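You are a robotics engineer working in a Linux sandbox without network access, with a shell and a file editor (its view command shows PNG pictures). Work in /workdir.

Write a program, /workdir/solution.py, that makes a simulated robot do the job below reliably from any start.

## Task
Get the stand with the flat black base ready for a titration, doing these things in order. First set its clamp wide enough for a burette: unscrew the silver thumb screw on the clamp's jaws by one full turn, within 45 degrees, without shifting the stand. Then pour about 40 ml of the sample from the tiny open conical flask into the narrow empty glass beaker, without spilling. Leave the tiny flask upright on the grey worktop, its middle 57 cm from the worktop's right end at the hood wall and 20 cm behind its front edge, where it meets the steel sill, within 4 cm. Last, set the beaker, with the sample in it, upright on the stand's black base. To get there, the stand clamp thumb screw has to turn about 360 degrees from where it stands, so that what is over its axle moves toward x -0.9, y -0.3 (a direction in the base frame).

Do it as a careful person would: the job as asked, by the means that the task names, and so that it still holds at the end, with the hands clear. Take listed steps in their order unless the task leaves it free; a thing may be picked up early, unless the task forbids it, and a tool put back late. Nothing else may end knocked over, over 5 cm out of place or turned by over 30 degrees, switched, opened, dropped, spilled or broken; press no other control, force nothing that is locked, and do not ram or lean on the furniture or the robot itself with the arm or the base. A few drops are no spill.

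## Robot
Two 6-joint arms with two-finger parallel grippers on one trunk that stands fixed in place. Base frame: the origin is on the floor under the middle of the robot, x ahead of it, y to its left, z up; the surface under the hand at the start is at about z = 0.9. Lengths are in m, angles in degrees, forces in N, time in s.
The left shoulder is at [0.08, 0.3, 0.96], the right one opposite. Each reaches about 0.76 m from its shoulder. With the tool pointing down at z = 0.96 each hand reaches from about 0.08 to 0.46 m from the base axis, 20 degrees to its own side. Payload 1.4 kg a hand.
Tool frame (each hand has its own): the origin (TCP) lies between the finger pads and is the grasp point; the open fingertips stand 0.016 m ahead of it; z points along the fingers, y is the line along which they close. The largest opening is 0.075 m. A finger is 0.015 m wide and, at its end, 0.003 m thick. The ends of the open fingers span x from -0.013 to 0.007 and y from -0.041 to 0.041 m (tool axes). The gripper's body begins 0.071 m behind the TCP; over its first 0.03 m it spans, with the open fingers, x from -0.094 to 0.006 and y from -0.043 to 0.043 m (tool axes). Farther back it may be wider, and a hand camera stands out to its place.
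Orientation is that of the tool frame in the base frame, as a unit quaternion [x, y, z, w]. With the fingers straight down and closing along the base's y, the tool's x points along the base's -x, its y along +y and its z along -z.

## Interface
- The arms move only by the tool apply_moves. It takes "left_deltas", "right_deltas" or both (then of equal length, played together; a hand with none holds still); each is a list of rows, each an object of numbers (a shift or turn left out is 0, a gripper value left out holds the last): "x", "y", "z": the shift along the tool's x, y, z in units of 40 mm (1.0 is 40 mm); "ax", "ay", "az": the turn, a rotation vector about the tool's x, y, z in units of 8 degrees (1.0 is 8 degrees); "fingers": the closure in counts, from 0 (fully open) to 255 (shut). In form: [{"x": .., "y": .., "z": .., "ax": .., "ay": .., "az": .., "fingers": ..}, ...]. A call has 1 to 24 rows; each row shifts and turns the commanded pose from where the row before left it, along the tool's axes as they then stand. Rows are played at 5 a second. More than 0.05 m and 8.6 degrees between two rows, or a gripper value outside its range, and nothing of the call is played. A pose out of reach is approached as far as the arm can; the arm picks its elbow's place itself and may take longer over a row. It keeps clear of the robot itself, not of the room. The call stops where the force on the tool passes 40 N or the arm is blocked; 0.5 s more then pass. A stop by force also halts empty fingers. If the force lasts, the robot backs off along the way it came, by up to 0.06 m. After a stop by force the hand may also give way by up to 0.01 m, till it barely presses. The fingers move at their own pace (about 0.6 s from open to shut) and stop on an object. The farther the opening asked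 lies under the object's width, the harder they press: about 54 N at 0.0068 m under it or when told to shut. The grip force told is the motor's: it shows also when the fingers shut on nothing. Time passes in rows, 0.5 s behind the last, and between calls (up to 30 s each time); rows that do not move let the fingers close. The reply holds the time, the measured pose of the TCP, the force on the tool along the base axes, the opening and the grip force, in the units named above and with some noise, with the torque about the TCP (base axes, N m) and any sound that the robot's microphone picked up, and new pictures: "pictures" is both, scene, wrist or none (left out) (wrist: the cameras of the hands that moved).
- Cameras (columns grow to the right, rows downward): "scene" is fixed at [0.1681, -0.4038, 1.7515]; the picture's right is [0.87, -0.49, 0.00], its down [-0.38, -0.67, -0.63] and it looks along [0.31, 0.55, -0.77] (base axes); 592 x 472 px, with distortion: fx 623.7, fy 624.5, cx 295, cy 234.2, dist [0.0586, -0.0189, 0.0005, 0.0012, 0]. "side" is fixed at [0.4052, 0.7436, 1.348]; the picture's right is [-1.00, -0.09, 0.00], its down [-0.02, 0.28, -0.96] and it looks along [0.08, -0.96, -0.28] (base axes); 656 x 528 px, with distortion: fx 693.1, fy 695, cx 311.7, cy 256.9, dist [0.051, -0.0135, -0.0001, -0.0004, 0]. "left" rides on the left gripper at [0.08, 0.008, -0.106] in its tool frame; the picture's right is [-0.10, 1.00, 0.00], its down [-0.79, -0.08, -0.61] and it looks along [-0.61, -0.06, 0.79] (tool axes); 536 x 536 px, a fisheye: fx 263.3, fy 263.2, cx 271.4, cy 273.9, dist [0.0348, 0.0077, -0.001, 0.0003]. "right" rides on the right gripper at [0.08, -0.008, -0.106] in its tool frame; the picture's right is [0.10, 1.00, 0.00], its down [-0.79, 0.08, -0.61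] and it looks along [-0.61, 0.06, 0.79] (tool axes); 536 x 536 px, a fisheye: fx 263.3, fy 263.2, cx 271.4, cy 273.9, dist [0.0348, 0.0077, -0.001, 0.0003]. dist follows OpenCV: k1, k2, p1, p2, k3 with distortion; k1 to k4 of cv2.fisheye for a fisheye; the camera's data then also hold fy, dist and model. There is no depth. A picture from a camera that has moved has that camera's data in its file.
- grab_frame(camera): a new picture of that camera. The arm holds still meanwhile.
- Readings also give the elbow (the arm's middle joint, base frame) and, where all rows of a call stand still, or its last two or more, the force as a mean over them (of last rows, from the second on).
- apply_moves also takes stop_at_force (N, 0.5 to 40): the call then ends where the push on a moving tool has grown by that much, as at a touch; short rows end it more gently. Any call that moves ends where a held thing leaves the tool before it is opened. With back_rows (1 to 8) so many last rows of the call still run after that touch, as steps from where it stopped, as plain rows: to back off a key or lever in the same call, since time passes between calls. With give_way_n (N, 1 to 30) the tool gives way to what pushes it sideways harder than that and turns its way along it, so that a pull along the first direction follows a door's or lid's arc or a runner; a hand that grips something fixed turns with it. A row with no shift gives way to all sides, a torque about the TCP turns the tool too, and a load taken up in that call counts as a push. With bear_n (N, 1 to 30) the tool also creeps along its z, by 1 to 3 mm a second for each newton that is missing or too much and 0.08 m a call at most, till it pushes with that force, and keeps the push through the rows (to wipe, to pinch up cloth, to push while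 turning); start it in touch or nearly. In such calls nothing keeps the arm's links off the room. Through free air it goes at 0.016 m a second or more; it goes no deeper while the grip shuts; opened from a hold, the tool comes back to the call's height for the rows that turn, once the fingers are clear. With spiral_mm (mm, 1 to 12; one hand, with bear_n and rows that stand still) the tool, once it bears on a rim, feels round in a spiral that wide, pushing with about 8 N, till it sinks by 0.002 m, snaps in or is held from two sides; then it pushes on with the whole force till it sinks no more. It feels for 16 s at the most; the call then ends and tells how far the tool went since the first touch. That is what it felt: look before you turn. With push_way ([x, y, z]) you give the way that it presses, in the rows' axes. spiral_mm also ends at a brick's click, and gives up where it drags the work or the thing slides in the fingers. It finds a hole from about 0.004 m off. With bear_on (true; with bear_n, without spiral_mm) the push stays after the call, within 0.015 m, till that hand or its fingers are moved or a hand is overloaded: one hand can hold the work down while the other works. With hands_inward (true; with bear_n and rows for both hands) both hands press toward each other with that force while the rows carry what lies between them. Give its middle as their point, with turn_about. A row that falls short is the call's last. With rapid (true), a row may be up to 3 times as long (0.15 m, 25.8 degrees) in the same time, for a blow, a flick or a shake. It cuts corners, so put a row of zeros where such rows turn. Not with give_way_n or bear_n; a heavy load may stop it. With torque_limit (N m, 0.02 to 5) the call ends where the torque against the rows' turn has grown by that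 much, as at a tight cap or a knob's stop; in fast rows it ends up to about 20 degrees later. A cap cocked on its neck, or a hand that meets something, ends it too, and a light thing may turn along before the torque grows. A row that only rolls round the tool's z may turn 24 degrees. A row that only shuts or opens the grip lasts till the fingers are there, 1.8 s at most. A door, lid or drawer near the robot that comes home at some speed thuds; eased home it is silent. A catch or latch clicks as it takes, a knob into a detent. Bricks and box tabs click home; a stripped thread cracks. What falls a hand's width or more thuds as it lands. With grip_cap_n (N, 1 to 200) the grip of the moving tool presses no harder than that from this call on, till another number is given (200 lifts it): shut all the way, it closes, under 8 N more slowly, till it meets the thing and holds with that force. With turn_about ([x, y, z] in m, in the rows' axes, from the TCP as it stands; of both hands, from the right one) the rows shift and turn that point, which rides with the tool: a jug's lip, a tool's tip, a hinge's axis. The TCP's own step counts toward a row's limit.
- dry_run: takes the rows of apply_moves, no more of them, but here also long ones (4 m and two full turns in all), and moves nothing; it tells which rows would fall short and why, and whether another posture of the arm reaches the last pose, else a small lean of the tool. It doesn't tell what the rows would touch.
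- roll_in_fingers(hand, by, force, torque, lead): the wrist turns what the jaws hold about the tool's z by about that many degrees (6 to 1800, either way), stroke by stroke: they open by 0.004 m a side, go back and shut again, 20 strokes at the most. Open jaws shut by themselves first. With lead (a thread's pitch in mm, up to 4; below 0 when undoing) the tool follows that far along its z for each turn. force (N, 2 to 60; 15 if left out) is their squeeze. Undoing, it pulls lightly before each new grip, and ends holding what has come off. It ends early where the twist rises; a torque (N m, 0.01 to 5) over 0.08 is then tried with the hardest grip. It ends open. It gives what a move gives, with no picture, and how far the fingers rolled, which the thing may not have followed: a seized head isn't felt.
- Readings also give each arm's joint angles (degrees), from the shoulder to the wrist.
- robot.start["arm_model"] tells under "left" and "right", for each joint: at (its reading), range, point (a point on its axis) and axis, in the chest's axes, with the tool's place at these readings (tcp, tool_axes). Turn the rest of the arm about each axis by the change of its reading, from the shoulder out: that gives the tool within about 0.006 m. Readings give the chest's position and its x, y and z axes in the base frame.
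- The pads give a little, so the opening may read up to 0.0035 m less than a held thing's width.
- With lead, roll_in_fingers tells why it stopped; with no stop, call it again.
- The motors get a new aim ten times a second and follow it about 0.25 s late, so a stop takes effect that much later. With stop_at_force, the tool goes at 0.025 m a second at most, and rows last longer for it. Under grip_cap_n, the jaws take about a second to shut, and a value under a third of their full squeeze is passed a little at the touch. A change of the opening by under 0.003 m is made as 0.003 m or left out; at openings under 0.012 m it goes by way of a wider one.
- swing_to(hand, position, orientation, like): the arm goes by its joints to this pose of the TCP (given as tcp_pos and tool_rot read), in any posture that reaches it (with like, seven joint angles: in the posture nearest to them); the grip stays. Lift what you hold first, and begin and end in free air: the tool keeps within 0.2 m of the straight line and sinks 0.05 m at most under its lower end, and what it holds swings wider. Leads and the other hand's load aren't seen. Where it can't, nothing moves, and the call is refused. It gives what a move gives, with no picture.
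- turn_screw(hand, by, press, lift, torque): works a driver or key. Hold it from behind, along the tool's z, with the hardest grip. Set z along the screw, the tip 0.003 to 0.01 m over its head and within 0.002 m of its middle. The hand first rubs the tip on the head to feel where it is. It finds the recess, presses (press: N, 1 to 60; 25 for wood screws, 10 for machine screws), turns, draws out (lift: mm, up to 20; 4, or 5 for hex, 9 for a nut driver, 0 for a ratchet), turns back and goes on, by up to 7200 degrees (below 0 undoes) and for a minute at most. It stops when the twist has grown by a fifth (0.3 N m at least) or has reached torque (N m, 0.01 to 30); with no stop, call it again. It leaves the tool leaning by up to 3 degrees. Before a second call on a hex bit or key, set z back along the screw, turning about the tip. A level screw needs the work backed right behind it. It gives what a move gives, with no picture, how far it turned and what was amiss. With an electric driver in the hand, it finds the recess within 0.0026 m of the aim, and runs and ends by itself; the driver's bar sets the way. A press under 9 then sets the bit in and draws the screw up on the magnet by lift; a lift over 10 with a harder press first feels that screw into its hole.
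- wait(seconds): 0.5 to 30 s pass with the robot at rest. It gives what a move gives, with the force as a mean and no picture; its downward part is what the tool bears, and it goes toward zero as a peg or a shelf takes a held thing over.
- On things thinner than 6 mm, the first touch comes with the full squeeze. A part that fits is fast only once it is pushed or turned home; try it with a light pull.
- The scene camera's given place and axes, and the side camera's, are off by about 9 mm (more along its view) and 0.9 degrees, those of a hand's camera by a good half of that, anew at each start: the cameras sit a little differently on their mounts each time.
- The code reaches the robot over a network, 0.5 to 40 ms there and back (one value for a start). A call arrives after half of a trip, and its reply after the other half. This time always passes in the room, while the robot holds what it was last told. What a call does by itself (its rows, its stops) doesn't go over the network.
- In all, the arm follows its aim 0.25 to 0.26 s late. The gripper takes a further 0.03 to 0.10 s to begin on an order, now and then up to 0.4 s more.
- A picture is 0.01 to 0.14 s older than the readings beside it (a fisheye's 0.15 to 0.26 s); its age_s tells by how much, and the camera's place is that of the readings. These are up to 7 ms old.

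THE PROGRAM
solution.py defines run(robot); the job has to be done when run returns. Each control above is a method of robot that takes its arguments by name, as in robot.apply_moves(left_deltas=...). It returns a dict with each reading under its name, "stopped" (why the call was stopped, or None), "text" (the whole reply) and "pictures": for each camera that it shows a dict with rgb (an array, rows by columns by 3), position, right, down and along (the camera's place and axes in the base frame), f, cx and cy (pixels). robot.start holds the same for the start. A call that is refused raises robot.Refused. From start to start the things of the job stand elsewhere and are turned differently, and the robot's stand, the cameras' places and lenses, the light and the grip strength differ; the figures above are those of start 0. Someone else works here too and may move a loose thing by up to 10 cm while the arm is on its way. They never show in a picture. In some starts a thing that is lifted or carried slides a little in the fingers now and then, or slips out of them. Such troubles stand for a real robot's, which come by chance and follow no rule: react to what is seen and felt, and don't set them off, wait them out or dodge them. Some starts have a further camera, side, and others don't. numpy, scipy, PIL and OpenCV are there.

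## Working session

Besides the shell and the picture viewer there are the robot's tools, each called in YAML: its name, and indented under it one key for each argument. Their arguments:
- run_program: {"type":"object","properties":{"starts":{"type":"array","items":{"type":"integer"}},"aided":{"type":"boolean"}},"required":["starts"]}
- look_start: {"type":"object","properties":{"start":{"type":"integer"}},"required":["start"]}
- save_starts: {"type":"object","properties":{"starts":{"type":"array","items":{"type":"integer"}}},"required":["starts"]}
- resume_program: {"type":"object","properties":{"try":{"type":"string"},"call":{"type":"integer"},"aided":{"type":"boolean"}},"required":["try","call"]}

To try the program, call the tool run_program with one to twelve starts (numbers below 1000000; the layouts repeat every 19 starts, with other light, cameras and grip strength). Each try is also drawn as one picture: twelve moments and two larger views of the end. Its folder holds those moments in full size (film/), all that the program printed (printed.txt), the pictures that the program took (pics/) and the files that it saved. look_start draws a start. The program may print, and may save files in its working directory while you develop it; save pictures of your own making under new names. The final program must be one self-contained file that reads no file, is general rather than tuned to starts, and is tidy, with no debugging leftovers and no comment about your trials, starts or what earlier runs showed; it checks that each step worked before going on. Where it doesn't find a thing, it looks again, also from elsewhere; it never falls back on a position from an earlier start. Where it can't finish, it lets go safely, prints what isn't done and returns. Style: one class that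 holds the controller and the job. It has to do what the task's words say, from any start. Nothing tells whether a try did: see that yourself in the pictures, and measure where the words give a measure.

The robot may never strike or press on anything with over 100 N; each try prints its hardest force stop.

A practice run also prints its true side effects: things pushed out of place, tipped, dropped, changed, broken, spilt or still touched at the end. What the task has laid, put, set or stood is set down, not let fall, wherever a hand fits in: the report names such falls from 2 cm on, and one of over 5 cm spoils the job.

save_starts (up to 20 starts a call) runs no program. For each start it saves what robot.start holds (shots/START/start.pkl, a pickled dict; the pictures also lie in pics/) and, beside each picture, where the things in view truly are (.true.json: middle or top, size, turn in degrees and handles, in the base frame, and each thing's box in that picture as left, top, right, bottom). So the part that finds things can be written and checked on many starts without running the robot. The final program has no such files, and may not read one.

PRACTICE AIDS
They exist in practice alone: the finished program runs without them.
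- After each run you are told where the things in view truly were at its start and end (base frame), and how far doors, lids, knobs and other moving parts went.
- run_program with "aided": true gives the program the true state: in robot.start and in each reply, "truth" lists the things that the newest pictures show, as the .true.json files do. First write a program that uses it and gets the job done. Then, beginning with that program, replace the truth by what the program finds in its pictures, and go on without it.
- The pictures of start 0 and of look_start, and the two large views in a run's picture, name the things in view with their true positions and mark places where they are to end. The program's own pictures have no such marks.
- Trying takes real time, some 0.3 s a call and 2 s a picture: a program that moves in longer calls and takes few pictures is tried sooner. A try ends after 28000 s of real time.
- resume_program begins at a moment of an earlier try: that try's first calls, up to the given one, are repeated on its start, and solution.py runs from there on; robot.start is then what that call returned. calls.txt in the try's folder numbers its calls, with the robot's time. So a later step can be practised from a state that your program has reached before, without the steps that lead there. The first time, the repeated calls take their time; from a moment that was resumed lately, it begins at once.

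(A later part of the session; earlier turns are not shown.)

run_program:
  starts: [241,242,243,244,245,246,247,248,249,250]

```text
start 241: the program ran to its end; ended at 535 s after 332 calls; force stops 0; side effects: none; picture: runs/034_start241/film.png
truly, at the start (base frame, m): stand clamp thumb screw middle [0.557, -0.142, 1.11], turned to 0.0 degrees (shut 0.0, open 720.0); tiny conical flask middle [0.448, 0.108, 0.953], turned 98.0 degrees; narrow beaker middle [0.482, 0.012, 0.941], turned -170.0 degrees; hood worktop middle [0.725, 0.855, 0.885], turned -90.0 degrees; retort stand base top [0.517, -0.137, 0.919], turned -90.0 degrees; funnel adaptor middle [0.58, -0.379, 1.059], turned -90.0 degrees; filter flask middle [0.58, -0.371, 0.975], turned -90.0 degrees; heat knob middle [0.429, 0.285, 0.966], turned to 0.0 degrees (shut 0.0, open 270.0); pliers middle [0.471, -0.391, 0.907], turned 173.0 degrees; spare hose middle [0.427, -0.31, 0.892]; funnel clamp middle [0.58, -0.416, 1.09], turned -90.0 degrees; filter funnel middle [0.58, -0.372, 1.167], turned -62.0 degrees; pliers handle middle [0.457, -0.418, 0.907], turned to -0.0 degrees (shut 0.0, open 24.0); stir knob middle [0.429, 0.19, 0.966], turned to 90.0 degrees (shut 0.0, open 270.0); stand clamp jaw middle [0.527, -0.124, 1.109], turned to 0.2 degrees (shut 0.0, open 55.0); spout cap middle [0.615, -0.464, 1.032], turned -172.0 degrees
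truly, at the end (base frame, m): stand clamp thumb screw middle [0.557, -0.142, 1.11], turned to 353.4 degrees (shut 0.0, open 720.0); tiny conical flask middle [0.613, 0.049, 0.953], turned 97.0 degrees; narrow beaker middle [0.506, -0.133, 0.961], turned -169.0 degrees; hood worktop middle [0.725, 0.855, 0.885], turned -90.0 degrees; retort stand base top [0.517, -0.137, 0.919], turned -90.0 degrees; heat knob middle [0.429, 0.285, 0.966], turned to 0.0 degrees (shut 0.0, open 270.0); cold water valve middle [0.28, -0.551, 1.135], turned to 180.0 degrees (shut 0.0, open 180.0); stir knob middle [0.429, 0.19, 0.966], turned to 90.0 degrees (shut 0.0, open 270.0); air valve middle [0.28, -0.551, 1.209], turned to -0.0 degrees (shut 0.0, open 180.0); spare hose middle [0.427, -0.31, 0.892]; nitrogen valve middle [0.28, -0.551, 1.279], turned to -0.0 degrees (shut 0.0, open 180.0); pump plug middle [0.291, -0.555, 0.985], turned -117.0 degrees; large flask middle [0.548, 0.24, 1.101], turned -104.0 degrees; thermometer middle [0.548, 0.236, 1.166], turned -135.0 degrees; pliers middle [0.471, -0.391, 0.907], turned 173.0 degrees; hotplate stirrer middle [0.513, 0.238, 1.15], turned -90.0 degrees
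truly, parts that move: stand clamp thumb screw turns from 0 (shut) to 720 (open) degrees: 0 at the start, 0 to 353.4 on the way, 353.4 at the end; heat knob turns from 0 (shut) to 270 (open) degrees: 0 at the start, 0 to 0 on the way, 0 at the end; pliers handle turns from 0 (shut) to 24 (open) degrees: -0 at the start, -0 to -0 on the way, -0 at the end; stir knob turns from 0 (shut) to 270 (open) degrees: 90 at the start, 90 to 90 on the way, 90 at the end; stand clamp jaw turns from 0 (shut) to 55 (open) degrees: 0.2 at the start, 0.1 to 0.2 on the way, 0.1 at the end; cold water valve turns from 0 (shut) to 180 (open) degrees: 180 at the start, 180 to 180 on the way, 180 at the end; hotplate power switch turns from -11 (shut) to 11 (open) degrees: 11 at the start, 11 to 11 on the way, 11 at the end; air valve turns from 0 (shut) to 180 (open) degrees: -0 at the start, -0 to -0 on the way, -0 at the end
Done; the beaker shows about 43 ml.

start 242: the program ran to its end; ended at 559 s after 351 calls; force stops 0; side effects: none; picture: runs/034_start242/film.png
truly, at the start (base frame, m): stand clamp thumb screw middle [0.557, -0.192, 1.11], turned to 0.0 degrees (shut 0.0, open 720.0); tiny conical flask middle [0.48, 0.057, 0.953], turned 92.0 degrees; narrow beaker middle [0.507, -0.033, 0.941], turned -87.0 degrees; hood worktop middle [0.725, 0.805, 0.885], turned -90.0 degrees; retort stand base top [0.517, -0.187, 0.919], turned -90.0 degrees; heat knob middle [0.429, 0.235, 0.966], turned to 0.0 degrees (shut 0.0, open 270.0); pump plug middle [0.291, -0.605, 0.985], turned -117.0 degrees; cold water valve middle [0.28, -0.601, 1.135], turned to 180.0 degrees (shut 0.0, open 180.0); stir knob middle [0.429, 0.14, 0.966], turned to 90.0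 degrees (shut 0.0, open 270.0); air valve middle [0.28, -0.601, 1.209], turned to -0.0 degrees (shut 0.0, open 180.0); pliers handle middle [0.457, -0.468, 0.907], turned to -0.0 degrees (shut 0.0, open 24.0); spare hose middle [0.427, -0.36, 0.892]; hotplate stirrer middle [0.513, 0.188, 1.15], turned -90.0 degrees; pliers middle [0.471, -0.441, 0.907], turned 173.0 degrees; large flask middle [0.548, 0.19, 1.101], turned -104.0 degrees; nitrogen valve middle [0.28, -0.601, 1.279], turned to -0.0 degrees (shut 0.0, open 180.0)
truly, at the end (base frame, m): stand clamp thumb screw middle [0.557, -0.192, 1.11], turned to 357.6 degrees (shut 0.0, open 720.0); tiny conical flask middle [0.604, 0.008, 0.953], turned 78.0 degrees; narrow beaker middle [0.506, -0.178, 0.961], turned -127.0 degrees; hood worktop middle [0.725, 0.805, 0.885], turned -90.0 degrees; retort stand base top [0.517, -0.187, 0.919], turned -90.0 degrees; heat knob middle [0.429, 0.235, 0.966], turned to 0.0 degrees (shut 0.0, open 270.0); spare hose middle [0.427, -0.36, 0.892]; stand clamp jaw middle [0.527, -0.174, 1.109], turned to 0.1 degrees (shut 0.0, open 55.0); stir knob middle [0.429, 0.14, 0.966], turned to 90.0 degrees (shut 0.0, open 270.0); cold water valve middle [0.28, -0.601, 1.135], turned to 180.0 degrees (shut 0.0, open 180.0); air valve middle [0.28, -0.601, 1.209], turned to -0.0 degrees (shut 0.0, open 180.0); pliers middle [0.471, -0.441, 0.907], turned 173.0 degrees; pliers handle middle [0.457, -0.468, 0.907], turned to -0.0 degrees (shut 0.0, open 24.0); large flask middle [0.548, 0.19, 1.101], turned -104.0 degrees; nitrogen valve middle [0.28, -0.601, 1.279], turned to -0.0 degrees (shut 0.0, open 180.0); pump plug middle [0.291, -0.605, 0.985], turned -117.0 degrees
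truly, parts that move: stand clamp thumb screw turns from 0 (shut) to 720 (open) degrees: 0 at the start, 0 to 357.6 on the way, 357.6 at the end; heat knob turns from 0 (shut) to 270 (open) degrees: 0 at the start, 0 to 0 on the way, 0 at the end; cold water valve turns from 0 (shut) to 180 (open) degrees: 180 at the start, 180 to 180 on the way, 180 at the end; stir knob turns from 0 (shut) to 270 (open) degrees: 90 at the start, 90 to 90 on the way, 90 at the end; air valve turns from 0 (shut) to 180 (open) degrees: -0 at the start, -0 to -0 on the way, -0 at the end; pliers handle turns from 0 (shut) to 24 (open) degrees: -0 at the start, -0 to -0 on the way, -0 at the end; nitrogen valve turns from 0 (shut) to 180 (open) degrees: -0 at the start, -0 to -0 on the way, -0 at the end; hotplate power switch turns from -11 (shut) to 11 (open) degrees: 11 at the start, 11 to 11 on the way, 11 at the end
Done; the beaker shows about 41 ml.

start 243: the program ran to its end; ended at 555 s after 354 calls; force stops 0; side effects: none; picture: runs/034_start243/film.png
truly, at the start (base frame, m): stand clamp thumb screw middle [0.557, -0.092, 1.11], turned to 0.0 degrees (shut 0.0, open 720.0); tiny conical flask middle [0.531, 0.153, 0.953], turned 106.0 degrees; narrow beaker middle [0.433, 0.092, 0.941], turned 78.0 degrees; hood worktop middle [0.725, 0.905, 0.885], turned -90.0 degrees; retort stand base top [0.517, -0.087, 0.919], turned -90.0 degrees; heat knob middle [0.429, 0.335, 0.966], turned to 0.0 degrees (shut 0.0, open 270.0); pliers middle [0.471, -0.341, 0.907], turned 173.0 degrees; spare hose middle [0.427, -0.26, 0.892]; stir knob middle [0.429, 0.24, 0.966], turned to 90.0 degrees (shut 0.0, open 270.0); pliers handle middle [0.457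, -0.368, 0.907], turned to -0.0 degrees (shut 0.0, open 24.0); funnel adaptor middle [0.58, -0.329, 1.059], turned -90.0 degrees; filter flask middle [0.58, -0.321, 0.975], turned -90.0 degrees; funnel clamp middle [0.58, -0.366, 1.09], turned -90.0 degrees; white wipe middle [0.492, -0.436, 0.901], its own corners [[0.436, -0.409, 0.901], [0.439, -0.409, 0.902], [0.548, -0.412, 0.902], [0.545, -0.412, 0.901]], 55% lying open; filter funnel middle [0.58, -0.322, 1.167], turned -62.0 degrees; hotplate stirrer middle [0.513, 0.288, 1.15], turned -90.0 degrees
truly, at the end (base frame, m): stand clamp thumb screw middle [0.557, -0.092, 1.11], turned to 357.8 degrees (shut 0.0, open 720.0); tiny conical flask middle [0.6, 0.108, 0.953], turned 100.0 degrees; narrow beaker middle [0.5, -0.079, 0.961], turned 63.0 degrees; hood worktop middle [0.725, 0.905, 0.885], turned -90.0 degrees; retort stand base top [0.517, -0.087, 0.919], turned -90.0 degrees; cold water valve middle [0.28, -0.501, 1.135], turned to 180.0 degrees (shut 0.0, open 180.0); air valve middle [0.28, -0.501, 1.209], turned to -0.0 degrees (shut 0.0, open 180.0); heat knob middle [0.429, 0.336, 0.966], turned to 0.0 degrees (shut 0.0, open 270.0); pump plug middle [0.291, -0.505, 0.985], turned -117.0 degrees; stir knob middle [0.429, 0.241, 0.966], turned to 90.0 degrees (shut 0.0, open 270.0); nitrogen valve middle [0.28, -0.501, 1.279], turned to -0.0 degrees (shut 0.0, open 180.0); spare hose middle [0.427, -0.26, 0.892]; pliers middle [0.471, -0.341, 0.907], turned 173.0 degrees; pliers handle middle [0.457, -0.368, 0.907], turned to -0.0 degrees (shut 0.0, open 24.0); large flask middle [0.548, 0.29, 1.101], turned -104.0 degrees; thermometer middle [0.548, 0.286, 1.166], turned -135.0 degrees
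truly, parts that move: stand clamp thumb screw turns from 0 (shut) to 720 (open) degrees: 0 at the start, 0 to 357.8 on the way, 357.8 at the end; heat knob turns from 0 (shut) to 270 (open) degrees: 0 at the start, 0 to 0 on the way, 0 at the end; stir knob turns from 0 (shut) to 270 (open) degrees: 90 at the start, 90 to 90 on the way, 90 at the end; pliers handle turns from 0 (shut) to 24 (open) degrees: -0 at the start, -0 to -0 on the way, -0 at the end; air valve turns from 0 (shut) to 180 (open) degrees: -0 at the start, -0 to -0 on the way, -0 at the end; cold water valve turns from 0 (shut) to 180 (open) degrees: 180 at the start, 180 to 180 on the way, 180 at the end; stand clamp jaw turns from 0 (shut) to 55 (open) degrees: 0.1 at the start, 0.1 to 0.1 on the way, 0.1 at the end; hotplate power switch turns from -11 (shut) to 11 (open) degrees: 11 at the start, 11 to 11 on the way, 11 at the end
Done; the beaker shows about 44 ml.

start 244: the program ran to its end; ended at 510 s after 329 calls; force stops 0; side effects: none; picture: runs/034_start244/film.png
truly, at the start (base frame, m): stand clamp thumb screw middle [0.607, -0.092, 1.11], turned to 0.0 degrees (shut 0.0, open 720.0); tiny conical flask middle [0.55, 0.151, 0.953], turned 49.0 degrees; narrow beaker middle [0.545, 0.05, 0.941], turned -84.0 degrees; hood worktop middle [0.775, 0.905, 0.885], turned -90.0 degrees; retort stand base top [0.567, -0.087, 0.919], turned -90.0 degrees; spare hose middle [0.477, -0.26, 0.892]; heat knob middle [0.479, 0.335, 0.966], turned to 0.0 degrees (shut 0.0, open 270.0); stir knob middle [0.479, 0.24, 0.966], turned to 90.0 degrees (shut 0.0, open 270.0); pliers middle [0.521, -0.341, 0.907], turned 173.0 degrees; pliers handle middle [0.507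, -0.368, 0.907], turned to -0.0 degrees (shut 0.0, open 24.0); hotplate power switch middle [0.549, 0.208, 0.929], turned to 11.0 degrees (shut -11.0, open 11.0); hotplate stirrer middle [0.563, 0.288, 1.15], turned -90.0 degrees; white wipe middle [0.542, -0.436, 0.901], its own corners [[0.486, -0.409, 0.901], [0.489, -0.409, 0.902], [0.598, -0.412, 0.902], [0.595, -0.412, 0.901]], 55% lying open; cold water valve middle [0.33, -0.501, 1.135], turned to 180.0 degrees (shut 0.0, open 180.0); filter flask middle [0.63, -0.321, 0.975], turned -90.0 degrees; vacuum hose middle [0.366, -0.581, 0.706]
truly, at the end (base frame, m): stand clamp thumb screw middle [0.607, -0.092, 1.11], turned to 352.2 degrees (shut 0.0, open 720.0); tiny conical flask middle [0.661, 0.105, 0.953], turned 43.0 degrees; narrow beaker middle [0.554, -0.08, 0.961], turned -83.0 degrees; hood worktop middle [0.775, 0.905, 0.885], turned -90.0 degrees; retort stand base top [0.567, -0.087, 0.919], turned -90.0 degrees; cold water valve middle [0.33, -0.501, 1.135], turned to 180.0 degrees (shut 0.0, open 180.0); air valve middle [0.33, -0.501, 1.209], turned to -0.0 degrees (shut 0.0, open 180.0); pump plug middle [0.341, -0.505, 0.985], turned -117.0 degrees; nitrogen valve middle [0.33, -0.501, 1.279], turned to -0.0 degrees (shut 0.0, open 180.0); heat knob middle [0.479, 0.335, 0.966], turned to 0.0 degrees (shut 0.0, open 270.0); stir knob middle [0.479, 0.24, 0.966], turned to 90.0 degrees (shut 0.0, open 270.0); spare hose middle [0.477, -0.26, 0.892]; pliers handle middle [0.507, -0.368, 0.907], turned to -0.0 degrees (shut 0.0, open 24.0); pliers middle [0.521, -0.341, 0.907], turned 173.0 degrees; large flask middle [0.598, 0.29, 1.101], turned -104.0 degrees; thermometer middle [0.598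, 0.286, 1.166], turned -135.0 degrees
truly, parts that move: stand clamp thumb screw turns from 0 (shut) to 720 (open) degrees: 0 at the start, 0 to 352.2 on the way, 352.2 at the end; heat knob turns from 0 (shut) to 270 (open) degrees: 0 at the start, 0 to 0 on the way, 0 at the end; stir knob turns from 0 (shut) to 270 (open) degrees: 90 at the start, 90 to 90 on the way, 90 at the end; pliers handle turns from 0 (shut) to 24 (open) degrees: -0 at the start, -0 to -0 on the way, -0 at the end; hotplate power switch turns from -11 (shut) to 11 (open) degrees: 11 at the start, 11 to 11 on the way, 11 at the end; cold water valve turns from 0 (shut) to 180 (open) degrees: 180 at the start, 180 to 180 on the way, 180 at the end; air valve turns from 0 (shut) to 180 (open) degrees: -0 at the start, -0 to -0 on the way, -0 at the end; nitrogen valve turns from 0 (shut) to 180 (open) degrees: -0 at the start, -0 to -0 on the way, -0 at the end
Done; the beaker shows about 39 ml.

start 245: the program ran to its end; ended at 855 s after 477 calls; force stops 0; side effects: none; picture: runs/034_start245/film.png
truly, at the start (base frame, m): stand clamp thumb screw middle [0.557, -0.092, 1.11], turned to 0.0 degrees (shut 0.0, open 720.0); tiny conical flask middle [0.5, 0.162, 0.953], turned 173.0 degrees; narrow beaker middle [0.442, 0.062, 0.941], turned -109.0 degrees; hood worktop middle [0.725, 0.905, 0.885], turned -90.0 degrees; retort stand base top [0.517, -0.087, 0.919], turned -90.0 degrees; pliers middle [0.471, -0.341, 0.907], turned 173.0 degrees; spare hose middle [0.427, -0.26, 0.892]; pliers handle middle [0.457, -0.368, 0.907], turned to -0.0 degrees (shut 0.0, open 24.0); funnel adaptor middle [0.58, -0.329, 1.059], turned -90.0 degrees; filter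 flask middle [0.58, -0.321, 0.975], turned -90.0 degrees; funnel clamp middle [0.58, -0.366, 1.09], turned -90.0 degrees; white wipe middle [0.492, -0.436, 0.901], its own corners [[0.436, -0.409, 0.901], [0.439, -0.409, 0.902], [0.548, -0.412, 0.902], [0.545, -0.412, 0.901]], 55% lying open; filter funnel middle [0.58, -0.322, 1.167], turned -62.0 degrees; pump plug middle [0.291, -0.505, 0.985], turned -117.0 degrees; heat knob middle [0.429, 0.335, 0.966], turned to 0.0 degrees (shut 0.0, open 270.0); spout cap middle [0.615, -0.414, 1.032], turned -172.0 degrees
truly, at the end (base frame, m): stand clamp thumb screw middle [0.558, -0.099, 1.11], turned to 491.7 degrees (shut 0.0, open 720.0); tiny conical flask middle [0.5, 0.162, 0.953], turned 173.0 degrees; narrow beaker middle [0.442, 0.062, 0.941], turned -109.0 degrees; hood worktop middle [0.725, 0.905, 0.885], turned -90.0 degrees; retort stand base top [0.518, -0.094, 0.919], turned -90.0 degrees; cold water valve middle [0.28, -0.501, 1.135], turned to 180.0 degrees (shut 0.0, open 180.0); air valve middle [0.28, -0.501, 1.209], turned to -0.0 degrees (shut 0.0, open 180.0); heat knob middle [0.429, 0.335, 0.966], turned to 0.0 degrees (shut 0.0, open 270.0); nitrogen valve middle [0.28, -0.501, 1.279], turned to -0.0 degrees (shut 0.0, open 180.0); pump plug middle [0.291, -0.505, 0.985], turned -117.0 degrees; stir knob middle [0.429, 0.24, 0.966], turned to 90.0 degrees (shut 0.0, open 270.0); spare hose middle [0.427, -0.26, 0.892]; pliers middle [0.471, -0.341, 0.907], turned 173.0 degrees; pliers handle middle [0.457, -0.368, 0.907], turned to -0.0 degrees (shut 0.0, open 24.0); large flask middle [0.548, 0.29, 1.101], turned -104.0 degrees; thermometer middle [0.548, 0.286, 1.166], turned -135.0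 degrees
truly, parts that move: stand clamp thumb screw turns from 0 (shut) to 720 (open) degrees: 0 at the start, 0 to 503.2 on the way, 491.7 at the end; pliers handle turns from 0 (shut) to 24 (open) degrees: -0 at the start, -0 to -0 on the way, -0 at the end; heat knob turns from 0 (shut) to 270 (open) degrees: 0 at the start, 0 to 0 on the way, 0 at the end; air valve turns from 0 (shut) to 180 (open) degrees: -0 at the start, -0 to -0 on the way, -0 at the end; stir knob turns from 0 (shut) to 270 (open) degrees: 90 at the start, 90 to 90 on the way, 90 at the end; cold water valve turns from 0 (shut) to 180 (open) degrees: 180 at the start, 180 to 180 on the way, 180 at the end; stand clamp jaw turns from 0 (shut) to 55 (open) degrees: 0.1 at the start, 0.1 to 0.1 on the way, 0.1 at the end; hotplate power switch turns from -11 (shut) to 11 (open) degrees: 11 at the start, 11 to 11 on the way, 11 at the end
Stopping, since the right arm was stopped on its way.
Not done: unscrewing the clamp, pouring the sample, placing the flask, placing the beaker.

start 246: the program ran to its end; ended at 634 s after 393 calls; force stops 0; side effects: none; picture: runs/034_start246/film.png
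truly, at the start (base frame, m): stand clamp thumb screw middle [0.557, -0.092, 1.11], turned to 0.0 degrees (shut 0.0, open 720.0); tiny conical flask middle [0.478, 0.146, 0.953], turned -14.0 degrees; narrow beaker middle [0.469, 0.056, 0.941], turned -99.0 degrees; hood worktop middle [0.725, 0.905, 0.885], turned -90.0 degrees; retort stand base top [0.517, -0.087, 0.919], turned -90.0 degrees; pliers middle [0.471, -0.341, 0.907], turned 173.0 degrees; spare hose middle [0.427, -0.26, 0.892]; pliers handle middle [0.457, -0.368, 0.907], turned to -0.0 degrees (shut 0.0, open 24.0); funnel adaptor middle [0.58, -0.329, 1.059], turned -90.0 degrees; filter flask middle [0.58, -0.321, 0.975], turned -90.0 degrees; funnel clamp middle [0.58, -0.366, 1.09], turned -90.0 degrees; white wipe middle [0.492, -0.436, 0.901], its own corners [[0.436, -0.409, 0.901], [0.439, -0.409, 0.902], [0.548, -0.412, 0.902], [0.545, -0.412, 0.901]], 55% lying open; filter funnel middle [0.58, -0.322, 1.167], turned -62.0 degrees; pump plug middle [0.291, -0.505, 0.985], turned -117.0 degrees; spout cap middle [0.615, -0.414, 1.032], turned -172.0 degrees; heat knob middle [0.429, 0.335, 0.966], turned to 0.0 degrees (shut 0.0, open 270.0)
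truly, at the end (base frame, m): stand clamp thumb screw middle [0.557, -0.092, 1.11], turned to 355.7 degrees (shut 0.0, open 720.0); tiny conical flask middle [0.612, 0.105, 0.953], turned -18.0 degrees; narrow beaker middle [0.505, -0.078, 0.961], turned -115.0 degrees; hood worktop middle [0.725, 0.905, 0.885], turned -90.0 degrees; retort stand base top [0.517, -0.087, 0.919], turned -90.0 degrees; cold water valve middle [0.28, -0.501, 1.135], turned to 180.0 degrees (shut 0.0, open 180.0); air valve middle [0.28, -0.501, 1.209], turned to -0.0 degrees (shut 0.0, open 180.0); heat knob middle [0.429, 0.335, 0.966], turned to 0.0 degrees (shut 0.0, open 270.0); stir knob middle [0.429, 0.24, 0.966], turned to 90.0 degrees (shut 0.0, open 270.0); pump plug middle [0.291, -0.505, 0.985], turned -117.0 degrees; nitrogen valve middle [0.28, -0.501, 1.279], turned to -0.0 degrees (shut 0.0, open 180.0); spare hose middle [0.427, -0.26, 0.892]; pliers middle [0.471, -0.341, 0.907], turned 173.0 degrees; pliers handle middle [0.457, -0.368, 0.907], turned to -0.0 degrees (shut 0.0, open 24.0); large flask middle [0.548, 0.29, 1.101], turned -104.0 degrees; thermometer middle [0.548, 0.286, 1.166], turned -135.0 degrees
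truly, parts that move: stand clamp thumb screw turns from 0 (shut) to 720 (open) degrees: 0 at the start, 0 to 355.7 on the way, 355.7 at the end; pliers handle turns from 0 (shut) to 24 (open) degrees: -0 at the start, -0 to -0 on the way, -0 at the end; heat knob turns from 0 (shut) to 270 (open) degrees: 0 at the start, 0 to 0 on the way, 0 at the end; cold water valve turns from 0 (shut) to 180 (open) degrees: 180 at the start, 180 to 180 on the way, 180 at the end; air valve turns from 0 (shut) to 180 (open) degrees: -0 at the start, -0 to -0 on the way, -0 at the end; stir knob turns from 0 (shut) to 270 (open) degrees: 90 at the start, 90 to 90 on the way, 90 at the end; stand clamp jaw turns from 0 (shut) to 55 (open) degrees: 0.1 at the start, 0.1 to 0.1 on the way, 0.1 at the end; hotplate power switch turns from -11 (shut) to 11 (open) degrees: 11 at the start, 11 to 11 on the way, 11 at the end
Done; the beaker shows about 41 ml.

start 247: the program ran to its end; ended at 587 s after 379 calls; force stops 0; side effects: none; picture: runs/034_start247/film.png
truly, at the start (base frame, m): stand clamp thumb screw middle [0.557, -0.092, 1.11], turned to 0.0 degrees (shut 0.0, open 720.0); tiny conical flask middle [0.46, 0.15, 0.953], turned -90.0 degrees; narrow beaker middle [0.447, 0.059, 0.941], turned -32.0 degrees; hood worktop middle [0.725, 0.905, 0.885], turned -90.0 degrees; retort stand base top [0.517, -0.087, 0.919], turned -90.0 degrees; heat knob middle [0.429, 0.335, 0.966], turned to 0.0 degrees (shut 0.0, open 270.0); pliers middle [0.471, -0.341, 0.907], turned 173.0 degrees; spare hose middle [0.427, -0.26, 0.892]; stir knob middle [0.429, 0.24, 0.966], turned to 90.0 degrees (shut 0.0, open 270.0); pliers handle middle [0.457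, -0.368, 0.907], turned to -0.0 degrees (shut 0.0, open 24.0); funnel adaptor middle [0.58, -0.329, 1.059], turned -90.0 degrees; filter flask middle [0.58, -0.321, 0.975], turned -90.0 degrees; funnel clamp middle [0.58, -0.366, 1.09], turned -90.0 degrees; white wipe middle [0.492, -0.436, 0.901], its own corners [[0.436, -0.409, 0.901], [0.439, -0.409, 0.902], [0.548, -0.412, 0.902], [0.545, -0.412, 0.901]], 55% lying open; filter funnel middle [0.58, -0.322, 1.167], turned -62.0 degrees; hotplate stirrer middle [0.513, 0.288, 1.15], turned -90.0 degrees
truly, at the end (base frame, m): stand clamp thumb screw middle [0.557, -0.092, 1.11], turned to 356.2 degrees (shut 0.0, open 720.0); tiny conical flask middle [0.607, 0.101, 0.953], turned -140.0 degrees; narrow beaker middle [0.504, -0.08, 0.961], turned -32.0 degrees; hood worktop middle [0.725, 0.905, 0.885], turned -90.0 degrees; retort stand base top [0.517, -0.087, 0.919], turned -90.0 degrees; cold water valve middle [0.28, -0.501, 1.135], turned to 180.0 degrees (shut 0.0, open 180.0); air valve middle [0.28, -0.501, 1.209], turned to -0.0 degrees (shut 0.0, open 180.0); heat knob middle [0.429, 0.335, 0.966], turned to 0.0 degrees (shut 0.0, open 270.0); stir knob middle [0.429, 0.24, 0.966], turned to 90.0 degrees (shut 0.0, open 270.0); nitrogen valve middle [0.28, -0.501, 1.279], turned to -0.0 degrees (shut 0.0, open 180.0); pump plug middle [0.291, -0.505, 0.985], turned -117.0 degrees; spare hose middle [0.427, -0.26, 0.892]; large flask middle [0.548, 0.29, 1.101], turned -104.0 degrees; thermometer middle [0.548, 0.286, 1.166], turned -135.0 degrees; pliers handle middle [0.457, -0.368, 0.907], turned to -0.0 degrees (shut 0.0, open 24.0); pliers middle [0.471, -0.341, 0.907], turned 173.0 degrees
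truly, parts that move: stand clamp thumb screw turns from 0 (shut) to 720 (open) degrees: 0 at the start, 0 to 356.2 on the way, 356.2 at the end; heat knob turns from 0 (shut) to 270 (open) degrees: 0 at the start, 0 to 0 on the way, 0 at the end; stir knob turns from 0 (shut) to 270 (open) degrees: 90 at the start, 90 to 90 on the way, 90 at the end; pliers handle turns from 0 (shut) to 24 (open) degrees: -0 at the start, -0 to -0 on the way, -0 at the end; cold water valve turns from 0 (shut) to 180 (open) degrees: 180 at the start, 180 to 180 on the way, 180 at the end; air valve turns from 0 (shut) to 180 (open) degrees: -0 at the start, -0 to -0 on the way, -0 at the end; stand clamp jaw turns from 0 (shut) to 55 (open) degrees: 0.1 at the start, 0.1 to 0.1 on the way, 0.1 at the end; hotplate power switch turns from -11 (shut) to 11 (open) degrees: 11 at the start, 11 to 11 on the way, 11 at the end
Beginning the step anew, since the flask is not between the fingers.
Done; the beaker shows about 43 ml.

start 248: the program ran to its end; ended at 538 s after 338 calls; force stops 0; side effects: none; picture: runs/034_start248/film.png
truly, at the start (base frame, m): stand clamp thumb screw middle [0.607, -0.142, 1.11], turned to 0.0 degrees (shut 0.0, open 720.0); tiny conical flask middle [0.51, 0.1, 0.953], turned -90.0 degrees; narrow beaker middle [0.49, 0.012, 0.941], turned 2.0 degrees; hood worktop middle [0.775, 0.855, 0.885], turned -90.0 degrees; retort stand base top [0.567, -0.137, 0.919], turned -90.0 degrees; spare hose middle [0.477, -0.317, 0.891]; heat knob middle [0.479, 0.285, 0.966], turned to 0.0 degrees (shut 0.0, open 270.0); stir knob middle [0.479, 0.19, 0.966], turned to 90.0 degrees (shut 0.0, open 270.0); pliers middle [0.521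, -0.391, 0.907], turned 173.0 degrees; pliers handle middle [0.507, -0.418, 0.907], turned to -0.0 degrees (shut 0.0, open 24.0); hotplate stirrer middle [0.563, 0.238, 1.15], turned -90.0 degrees; pump plug middle [0.341, -0.555, 0.985], turned -117.0 degrees; white wipe middle [0.542, -0.486, 0.901], its own corners [[0.486, -0.459, 0.901], [0.489, -0.459, 0.902], [0.598, -0.462, 0.902], [0.595, -0.462, 0.901]], 55% lying open; filter flask middle [0.63, -0.371, 0.975], turned -90.0 degrees; retort stand middle [0.579, -0.115, 1.21], turned -90.0 degrees; large flask middle [0.598, 0.24, 1.101], turned -104.0 degrees
truly, at the end (base frame, m): stand clamp thumb screw middle [0.607, -0.142, 1.11], turned to 355.9 degrees (shut 0.0, open 720.0); tiny conical flask middle [0.66, 0.061, 0.953], turned -85.0 degrees; narrow beaker middle [0.556, -0.131, 0.961], turned 2.0 degrees; hood worktop middle [0.775, 0.855, 0.885], turned -90.0 degrees; retort stand base top [0.567, -0.137, 0.919], turned -90.0 degrees; cold water valve middle [0.33, -0.551, 1.135], turned to 180.0 degrees (shut 0.0, open 180.0); heat knob middle [0.479, 0.285, 0.966], turned to 0.0 degrees (shut 0.0, open 270.0); air valve middle [0.33, -0.551, 1.209], turned to -0.0 degrees (shut 0.0, open 180.0); stir knob middle [0.479, 0.19, 0.966], turned to 90.0 degrees (shut 0.0, open 270.0); nitrogen valve middle [0.33, -0.551, 1.279], turned to -0.0 degrees (shut 0.0, open 180.0); pump plug middle [0.341, -0.555, 0.985], turned -117.0 degrees; spare hose middle [0.477, -0.317, 0.891]; pliers middle [0.521, -0.391, 0.907], turned 173.0 degrees; large flask middle [0.598, 0.24, 1.101], turned -104.0 degrees; pliers handle middle [0.507, -0.418, 0.907], turned to -0.0 degrees (shut 0.0, open 24.0); thermometer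 middle [0.598, 0.236, 1.166], turned -135.0 degrees
truly, parts that move: stand clamp thumb screw turns from 0 (shut) to 720 (open) degrees: 0 at the start, 0 to 355.9 on the way, 355.9 at the end; heat knob turns from 0 (shut) to 270 (open) degrees: 0 at the start, 0 to 0 on the way, 0 at the end; stir knob turns from 0 (shut) to 270 (open) degrees: 90 at the start, 90 to 90 on the way, 90 at the end; pliers handle turns from 0 (shut) to 24 (open) degrees: -0 at the start, -0 to -0 on the way, -0 at the end; cold water valve turns from 0 (shut) to 180 (open) degrees: 180 at the start, 180 to 180 on the way, 180 at the end; air valve turns from 0 (shut) to 180 (open) degrees: -0 at the start, -0 to -0 on the way, -0 at the end; stand clamp jaw turns from 0 (shut) to 55 (open) degrees: 0.1 at the start, 0.1 to 0.1 on the way, 0.1 at the end; hotplate power switch turns from -11 (shut) to 11 (open) degrees: 11 at the start, 11 to 11 on the way, 11 at the end
Done; the beaker shows about 40 ml.

start 249: the program ran to its end; ended at 549 s after 355 calls; force stops 0; side effects: none; picture: runs/034_start249/film.png
truly, at the start (base frame, m): stand clamp thumb screw middle [0.607, -0.042, 1.11], turned to 0.0 degrees (shut 0.0, open 720.0); tiny conical flask middle [0.514, 0.205, 0.953], turned 108.0 degrees; narrow beaker middle [0.478, 0.106, 0.941], turned -178.0 degrees; hood worktop middle [0.775, 0.955, 0.885], turned -90.0 degrees; retort stand base top [0.567, -0.037, 0.919], turned -90.0 degrees; pump plug middle [0.341, -0.455, 0.985], turned -117.0 degrees; spare hose middle [0.477, -0.21, 0.892]; stir knob middle [0.479, 0.29, 0.966], turned to 90.0 degrees (shut 0.0, open 270.0); pliers handle middle [0.507, -0.318, 0.907], turned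 to -0.0 degrees (shut 0.0, open 24.0); pliers middle [0.521, -0.291, 0.907], turned 173.0 degrees; heat knob middle [0.479, 0.385, 0.966], turned to 0.0 degrees (shut 0.0, open 270.0); white wipe middle [0.542, -0.386, 0.901], its own corners [[0.486, -0.359, 0.901], [0.489, -0.359, 0.902], [0.598, -0.362, 0.902], [0.595, -0.362, 0.901]], 55% lying open; hotplate stirrer middle [0.563, 0.338, 1.15], turned -90.0 degrees; cold water valve middle [0.33, -0.451, 1.135], turned to 180.0 degrees (shut 0.0, open 180.0); vacuum hose middle [0.366, -0.531, 0.707]; filter flask middle [0.63, -0.271, 0.975], turned -90.0 degrees
truly, at the end (base frame, m): stand clamp thumb screw middle [0.606, -0.043, 1.11], turned to 355.8 degrees (shut 0.0, open 720.0); tiny conical flask middle [0.651, 0.163, 0.953], turned 107.0 degrees; narrow beaker middle [0.555, -0.031, 0.961], turned 162.0 degrees; hood worktop middle [0.775, 0.955, 0.885], turned -90.0 degrees; retort stand base top [0.567, -0.038, 0.919], turned -90.0 degrees; cold water valve middle [0.33, -0.451, 1.135], turned to 180.0 degrees (shut 0.0, open 180.0); air valve middle [0.33, -0.451, 1.209], turned to -0.0 degrees (shut 0.0, open 180.0); pump plug middle [0.341, -0.455, 0.985], turned -117.0 degrees; nitrogen valve middle [0.33, -0.451, 1.279], turned to -0.0 degrees (shut 0.0, open 180.0); stir knob middle [0.479, 0.29, 0.966], turned to 90.0 degrees (shut 0.0, open 270.0); heat knob middle [0.479, 0.385, 0.966], turned to 0.0 degrees (shut 0.0, open 270.0); spare hose middle [0.477, -0.21, 0.892]; pliers handle middle [0.507, -0.318, 0.907], turned to -0.0 degrees (shut 0.0, open 24.0); pliers middle [0.521, -0.291, 0.907], turned 173.0 degrees; second hood grey valve middle [0.346, -0.635, 1.108], turned to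 0.0 degrees (shut 0.0, open 180.0); second hood black valve middle [0.346, -0.635, 1.186], turned to 0.0 degrees (shut 0.0, open 180.0)
truly, parts that move: stand clamp thumb screw turns from 0 (shut) to 720 (open) degrees: 0 at the start, 0 to 355.8 on the way, 355.8 at the end; stir knob turns from 0 (shut) to 270 (open) degrees: 90 at the start, 90 to 90 on the way, 90 at the end; pliers handle turns from 0 (shut) to 24 (open) degrees: -0 at the start, -0 to -0 on the way, -0 at the end; heat knob turns from 0 (shut) to 270 (open) degrees: 0 at the start, 0 to 0 on the way, 0 at the end; cold water valve turns from 0 (shut) to 180 (open) degrees: 180 at the start, 180 to 180 on the way, 180 at the end; air valve turns from 0 (shut) to 180 (open) degrees: -0 at the start, -0 to -0 on the way, -0 at the end; nitrogen valve turns from 0 (shut) to 180 (open) degrees: -0 at the start, -0 to -0 on the way, -0 at the end; stand clamp jaw turns from 0 (shut) to 55 (open) degrees: 0.1 at the start, 0.1 to 0.1 on the way, 0.1 at the end
Done; the beaker shows about 45 ml.

start 250: the program ran to its end; ended at 521 s after 334 calls; force stops 0; side effects: none; picture: runs/034_start250/film.png
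truly, at the start (base frame, m): stand clamp thumb screw middle [0.557, -0.092, 1.11], turned to 0.0 degrees (shut 0.0, open 720.0); tiny conical flask middle [0.517, 0.15, 0.953], turned 113.0 degrees; narrow beaker middle [0.447, 0.055, 0.941], turned -4.0 degrees; hood worktop middle [0.725, 0.905, 0.885], turned -90.0 degrees; retort stand base top [0.517, -0.087, 0.919], turned -90.0 degrees; spare hose middle [0.427, -0.26, 0.892]; pliers middle [0.471, -0.341, 0.907], turned 173.0 degrees; pliers handle middle [0.457, -0.368, 0.907], turned to -0.0 degrees (shut 0.0, open 24.0); funnel adaptor middle [0.58, -0.329, 1.059], turned -90.0 degrees; filter flask middle [0.58, -0.321, 0.975], turned -90.0 degrees; funnel clamp middle [0.58, -0.366, 1.09], turned -90.0 degrees; white wipe middle [0.492, -0.436, 0.901], its own corners [[0.436, -0.409, 0.901], [0.439, -0.409, 0.902], [0.548, -0.412, 0.902], [0.545, -0.412, 0.901]], 55% lying open; filter funnel middle [0.58, -0.322, 1.167], turned -62.0 degrees; pump plug middle [0.291, -0.505, 0.985], turned -117.0 degrees; spout cap middle [0.615, -0.414, 1.032], turned -172.0 degrees; heat knob middle [0.429, 0.335, 0.966], turned to 0.0 degrees (shut 0.0, open 270.0)
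truly, at the end (base frame, m): stand clamp thumb screw middle [0.557, -0.092, 1.11], turned to 355.3 degrees (shut 0.0, open 720.0); tiny conical flask middle [0.607, 0.103, 0.953], turned 107.0 degrees; narrow beaker middle [0.502, -0.08, 0.961], turned -3.0 degrees; hood worktop middle [0.725, 0.905, 0.885], turned -90.0 degrees; retort stand base top [0.517, -0.087, 0.919], turned -90.0 degrees; cold water valve middle [0.28, -0.501, 1.135], turned to 180.0 degrees (shut 0.0, open 180.0); air valve middle [0.28, -0.501, 1.209], turned to -0.0 degrees (shut 0.0, open 180.0); heat knob middle [0.429, 0.335, 0.966], turned to 0.0 degrees (shut 0.0, open 270.0); stir knob middle [0.429, 0.24, 0.966], turned to 90.0 degrees (shut 0.0, open 270.0); nitrogen valve middle [0.28, -0.501, 1.279], turned to -0.0 degrees (shut 0.0, open 180.0); pump plug middle [0.291, -0.505, 0.985], turned -117.0 degrees; spare hose middle [0.427, -0.26, 0.892]; large flask middle [0.548, 0.29, 1.101], turned -104.0 degrees; pliers middle [0.471, -0.341, 0.907], turned 173.0 degrees; pliers handle middle [0.457, -0.368, 0.907], turned to -0.0 degrees (shut 0.0, open 24.0); thermometer middle [0.548, 0.286, 1.166], turned -135.0 degrees
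truly, parts that move: stand clamp thumb screw turns from 0 (shut) to 720 (open) degrees: 0 at the start, 0 to 355.3 on the way, 355.3 at the end; pliers handle turns from 0 (shut) to 24 (open) degrees: -0 at the start, -0 to -0 on the way, -0 at the end; heat knob turns from 0 (shut) to 270 (open) degrees: 0 at the start, 0 to 0 on the way, 0 at the end; cold water valve turns from 0 (shut) to 180 (open) degrees: 180 at the start, 180 to 180 on the way, 180 at the end; air valve turns from 0 (shut) to 180 (open) degrees: -0 at the start, -0 to -0 on the way, -0 at the end; stir knob turns from 0 (shut) to 270 (open) degrees: 90 at the start, 90 to 90 on the way, 90 at the end; stand clamp jaw turns from 0 (shut) to 55 (open) degrees: 0.1 at the start, 0.1 to 0.1 on the way, 0.1 at the end; hotplate power switch turns from -11 (shut) to 11 (open) degrees: 11 at the start, 11 to 11 on the way, 11 at the end
Done; the beaker shows about 40 ml.
```

```bash
cd /workdir; ls runs/034_start245; wc -l runs/034_start245/calls.txt; ls runs/034_start245/pics | wc -l; cat dev/t79.py; cat dev/off.py; cat dev/wrap.py
```

```text
calls.txt
film
film.png
pics
printed.txt
solution.py
477 runs/034_start245/calls.txt
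226
from off import *
import sys
st=sys.argv[1]; run=sys.argv[2]
o=Off(f'{run}_start{st}',pickle.load(open(f'/workdir/shots/{st}/start.pkl','rb'))); j=o.j
V=[o.look() for _ in range(16)]; j.calibrate(V); j.base=j.find_base(V); j.axle=rot(j.base[3]*Z)@np.cross(Z,SCREW_TOP_MOVES); j.wing=j.on_stand(WING_ON_STAND)
T=[]
def calls(k): return [int(os.path.basename(f)[:3]) for f in o.files[o.n:o.n+k]]
while o.n<len(o.files) and 'right' in o.files[o.n]:
    c=calls(4)
    # a survey begins with three far pictures
    v=o.look(0.03); o.n-=1
    far=np.linalg.norm(j.modelled_pose('right',v.q)[0]-j.wing)>0.06
    if far:
        V=[o.look() for _ in range(6)]; j.calibrate(V); m,a,s=j.locate_wing(V,0.008); print('SURVEY',V[0].call,a,round(s,2),((m-j.wing)*1000).round(1),m); j.wing=m; V=V[3:]
    else:
        V=[o.look(0.03) for _ in range(3)]; m,a,s=j.locate_wing(V,0.003); print(V[0].call,a,round(s,2),((m-j.wing)*1000).round(1))
    T.append([crop(v,j.wing,3,(200,170),m+j.wing_outline(a,v.p)[0],1.3,f'{v.call} {a}') for v in V])
tile(sum(T[:15],[]),W=1800)
# rebuild the hand views of a run without a log from its pics; ref = a logged run of the same start or a start.pkl
import sys,glob,json,pickle,os,importlib,cv2,numpy as np,rp,final as F
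from final import *
from types import SimpleNamespace as NS
np.set_printoptions(precision=4,suppress=True,linewidth=200)
def tile(T,name='a',W=1900):
    h=max(t.shape[0] for t in T); w=max(t.shape[1] for t in T); n=max(1,min(len(T),W//w))
    M=np.zeros((h*((len(T)+n-1)//n),w*n,3),np.uint8)
    for j,t in enumerate(T): M[h*(j//n):h*(j//n)+t.shape[0],w*(j%n):w*(j%n)+t.shape[1]]=t
    cv2.imwrite(f'/workdir/pics/{name}.png',M)
def crop(v,P,scale,size=(310,300),pts=None,gain=1,label='',up=True):
    c=project(v,P); u=project(v,np.asarray(P)+0.001*Z)-c; ang=np.degrees(np.arctan2(u[0],-u[1])) if up else 0
    M=cv2.getRotationMatrix2D(tuple(map(float,c)),ang,scale); M[:,2]+=np.array(size)/2-c
    im=cv2.warpAffine(np.ascontiguousarray(v.rgb[...,::-1]),M,size,flags=cv2.INTER_CUBIC); im=(255*(im/255)**(1/gain)).astype(np.uint8)
    for k,Q in enumerate([] if pts is None else pts if isinstance(pts,list) else [pts]):
        for u in project(v,Q).reshape(-1,2): cv2.circle(im,tuple(np.round(M@[*u,1]).astype(int)),1,[(0,0,255),(0,255,0),(255,0,255)][k%3],-1)
    cv2.putText(im,label,(3,14),0,0.45,(0,255,255),1)
    return im
class Off:
    def __init__(s,run,start):
        s.j=j=TitrationSetup(NS(start=start)); s.files=[f for f in sorted(glob.glob(rp.rundir(run)+'/pics/*.png')) if not os.path.basename(f).startswith('000')]; s.n=0
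        s.mount={}; s.q={h:j.read_joints(h) for h in HANDS}
        for h in HANDS:
            v=make_view(start['pictures'][h]); p,R=j.read_pose(h); s.mount[h]=(np.round(R.T@(v.p-p),3),R.T@v.R)
    def look(s,opening=OPEN):
        f=s.files[s.n]; s.n+=1; j=s.j; h=f.split('_')[-1][:-4]; d=json.load(open(f[:-4]+'.json')); d['rgb']=cv2.imread(f)[...,::-1]
        v=make_view(d); R=v.R@s.mount[h][1].T; p=v.p-R@s.mount[h][0]; q=s.q[h]
        for p_,R_ in between(j.chain(h,q)[:2],(p,R),np.linspace(.2,1,5)):
            for _ in range(30): q=q+j.joint_step(h,q,p_,R_,0.2,1e-3)[0]
        s.q[h]=v.q=q; v.hand,v.opening,v.mount,v.call=h,opening,s.mount[h],int(os.path.basename(f)[:3])
        if j.calibrated: v.p,v.R=j.camera_pose(h,*j.modelled_pose(h,q)); j.blank_hand(v)
        return v


GLASS = False
import pickle as _pk
np.set_printoptions(precision=4,suppress=True,linewidth=200)
class Rec:
    def __init__(s,robot):
        s.r=robot; s.start=robot.start; s.Refused=robot.Refused; s.f=open('log.pkl','wb'); _pk.dump(robot.start,s.f); s.n=0
    def __getattr__(s,name):
        def f(**kw):
            r=getattr(s.r,name)(**kw); s.n+=1; _pk.dump((name,kw,r),s.f); s.f.flush(); return r
        return f
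_dbg=[None]
def say(*a):
    if _dbg[0] is None: _dbg[0]=open('dbg.txt','w')
    print(*a,file=_dbg[0],flush=True)
def tr(j,name='stand clamp thumb screw'):
    for t in j.reading.get('truth') or []:
        if t['name']==name: return t
    return {}
class Dev(TitrationSetup):
    def plan_stroke(self):
        super().plan_stroke(); say('stroke',self.stroke)
    def locate_wing(self,views,reach):
        m,a,s=super().locate_wing(views,reach); say('wing',a,round(s,2),((m-self.wing)*1000).round(1),'true',tr(self).get('now'),tr(self).get('centre')); return m,a,s
    def make_stroke(self,angle,wanted):
        say('STROKE angle',angle,'wanted',wanted,'call',self.robot.n); self.ins=True; g=super().make_stroke(angle,wanted); self.ins=False; say('   gone',np.round(g,1)); return g
    def approach(self,hand,before,p,R,within):
        super().approach(hand,before,p,R,within); say('   miss',((self.pose(hand)[0]-p)@R*1000).round(1),np.degrees(rotvec(R.T@self.pose(hand)[1])).round(1))
    def grip(self,hand,force,n=0.0):
        w=super().grip(hand,force,n); say('   grip',n,w,self.reading[hand+'_grip_force']); return w
    ins=False
    def call(self,control,**a):
        r=super().call(control,**a)
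        if self.ins:
            p,R=self.pose('right'); 
            say('      %3d %-11s true %s w %.1f wing-in-tool %s F %s T %s %s'%(self.robot.n,control,tr(self).get('now'),r['right_grip_width']*1000,((self.wing-p)@R*1000-WING_IN_TOOL*1000).round(1),np.round(r['right_contact_force']),np.round(r['right_ft_torque'],1),r['stopped'] or ''))
        return r
    def follow(self,hand,poses,**o):
        ok=super().follow(hand,poses,**o)
        if o or not ok: say('   follow',len(poses),ok,self.reading['stopped'],self.reading[hand+'_grip_width'],self.reading[hand+'_contact_force'],((self.pose(hand)[0]-poses[-1][0])@poses[-1][1]*1000).round(1))
        return ok
    def read_beaker(self):
        m=super().read_beaker(); say('level',round(self.tilt,1),round(m,1),self.robot.n); return m
    def serve_sample(self):
        if GLASS: super().serve_sample()
def run(robot):
    Dev(Rec(robot)).work()
```

save_starts:
  starts: [245,247,249]

```text
shots/245: start.pkl, pics/000_scene.true.json, pics/000_right.true.json, pics/000_left.true.json, pics/000_side.true.json
shots/247: start.pkl, pics/000_scene.true.json, pics/000_right.true.json, pics/000_left.true.json, pics/000_side.true.json
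shots/249: start.pkl, pics/000_scene.true.json, pics/000_right.true.json, pics/000_left.true.json, pics/000_side.true.json
```

View /workdir/runs/034_start245/film.png

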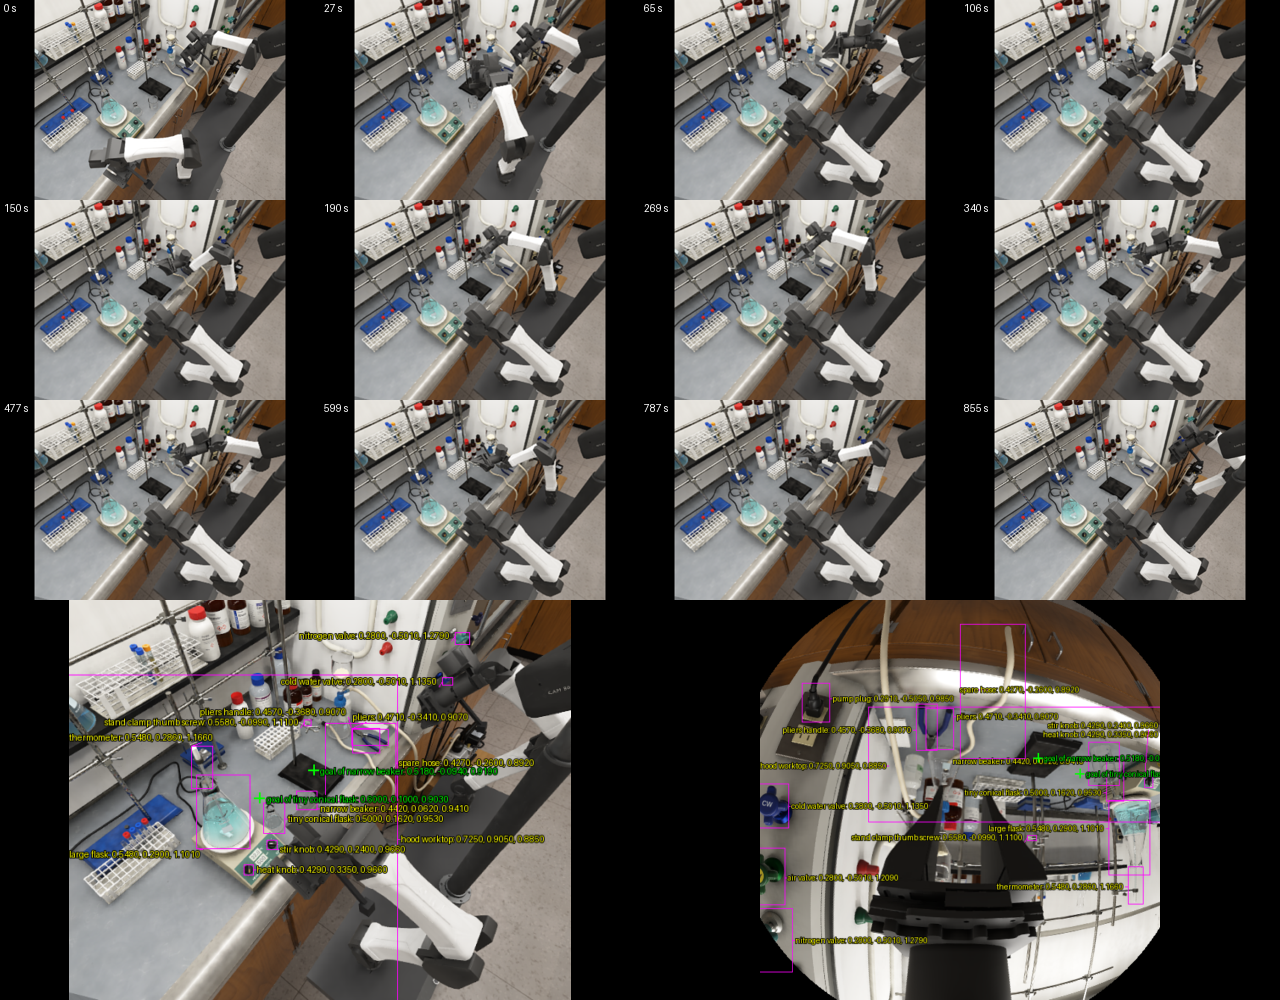

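```bash
cd /workdir/dev; export OMP_NUM_THREADS=1; timeout 560 python3 t79.py 245 034; head -c 3000 ../runs/034_start245/calls.txt | head -8; grep -n -i "stop\|block\|reach" ../runs/034_start245/calls.txt | cut -c1-300 | head
```

```text
SURVEY 69 160 0.5 [ 1.5 -3.   1. ] [ 0.564  -0.1094  1.1065]
109 100 0.53 [-3.  0.  3.]
128 110 0.44 [-0.5  1.   3. ]
148 50 0.47 [1.  0.  0.5]
168 100 0.47 [-3.   0.5  3. ]
191 30 0.5 [ 1.5  0.  -0.5]
SURVEY 203 100 0.5 [2.5 7.  7. ] [ 0.5665 -0.1024  1.1135]
233 110 0.59 [ 1.  0. -1.]
SURVEY 245 105 0.58 [ 0.   3.  -3.5] [ 0.5665 -0.0994  1.11  ]
274 105 0.59 [0.  0.  1.5]
SURVEY 286 105 0.6 [-1.  1. -1.] [ 0.5655 -0.0984  1.109 ]
315 110 0.6 [1.5 0.  2. ]
SURVEY 327 105 0.6 [ 0. -1.  0.] [ 0.5655 -0.0994  1.109 ]
355 110 0.59 [0.  0.5 1. ]
SURVEY 367 105 0.59 [1.5 1.  0. ] [ 0.567  -0.0984  1.109 ]
396 110 0.61 [0.5 0.  1. ]
SURVEY 407 105 0.63 [-0.5 -0.5 -0.5] [ 0.5665 -0.0989  1.1085]
436 110 0.61 [0.5 0.  1. ]
SURVEY 447 105 0.61 [-0.5  0.  -0.5] [ 0.566  -0.0989  1.108 ]
476 105 0.67 [ 0.5 -0.5  1.5]
SURVEY 487 110 0.56 [0.  6.  1.5] [ 0.566  -0.0929  1.1095]
516 110 0.49 [ 0.5 -0.5  0. ]
1 2.0 s apply_moves
2 3.5 s apply_moves
3 6.3 s apply_moves
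4 7.4 s wait
5 7.4 s grab_frame
6 10.6 s apply_moves
7 11.6 s wait
8 11.6 s grab_frame
```

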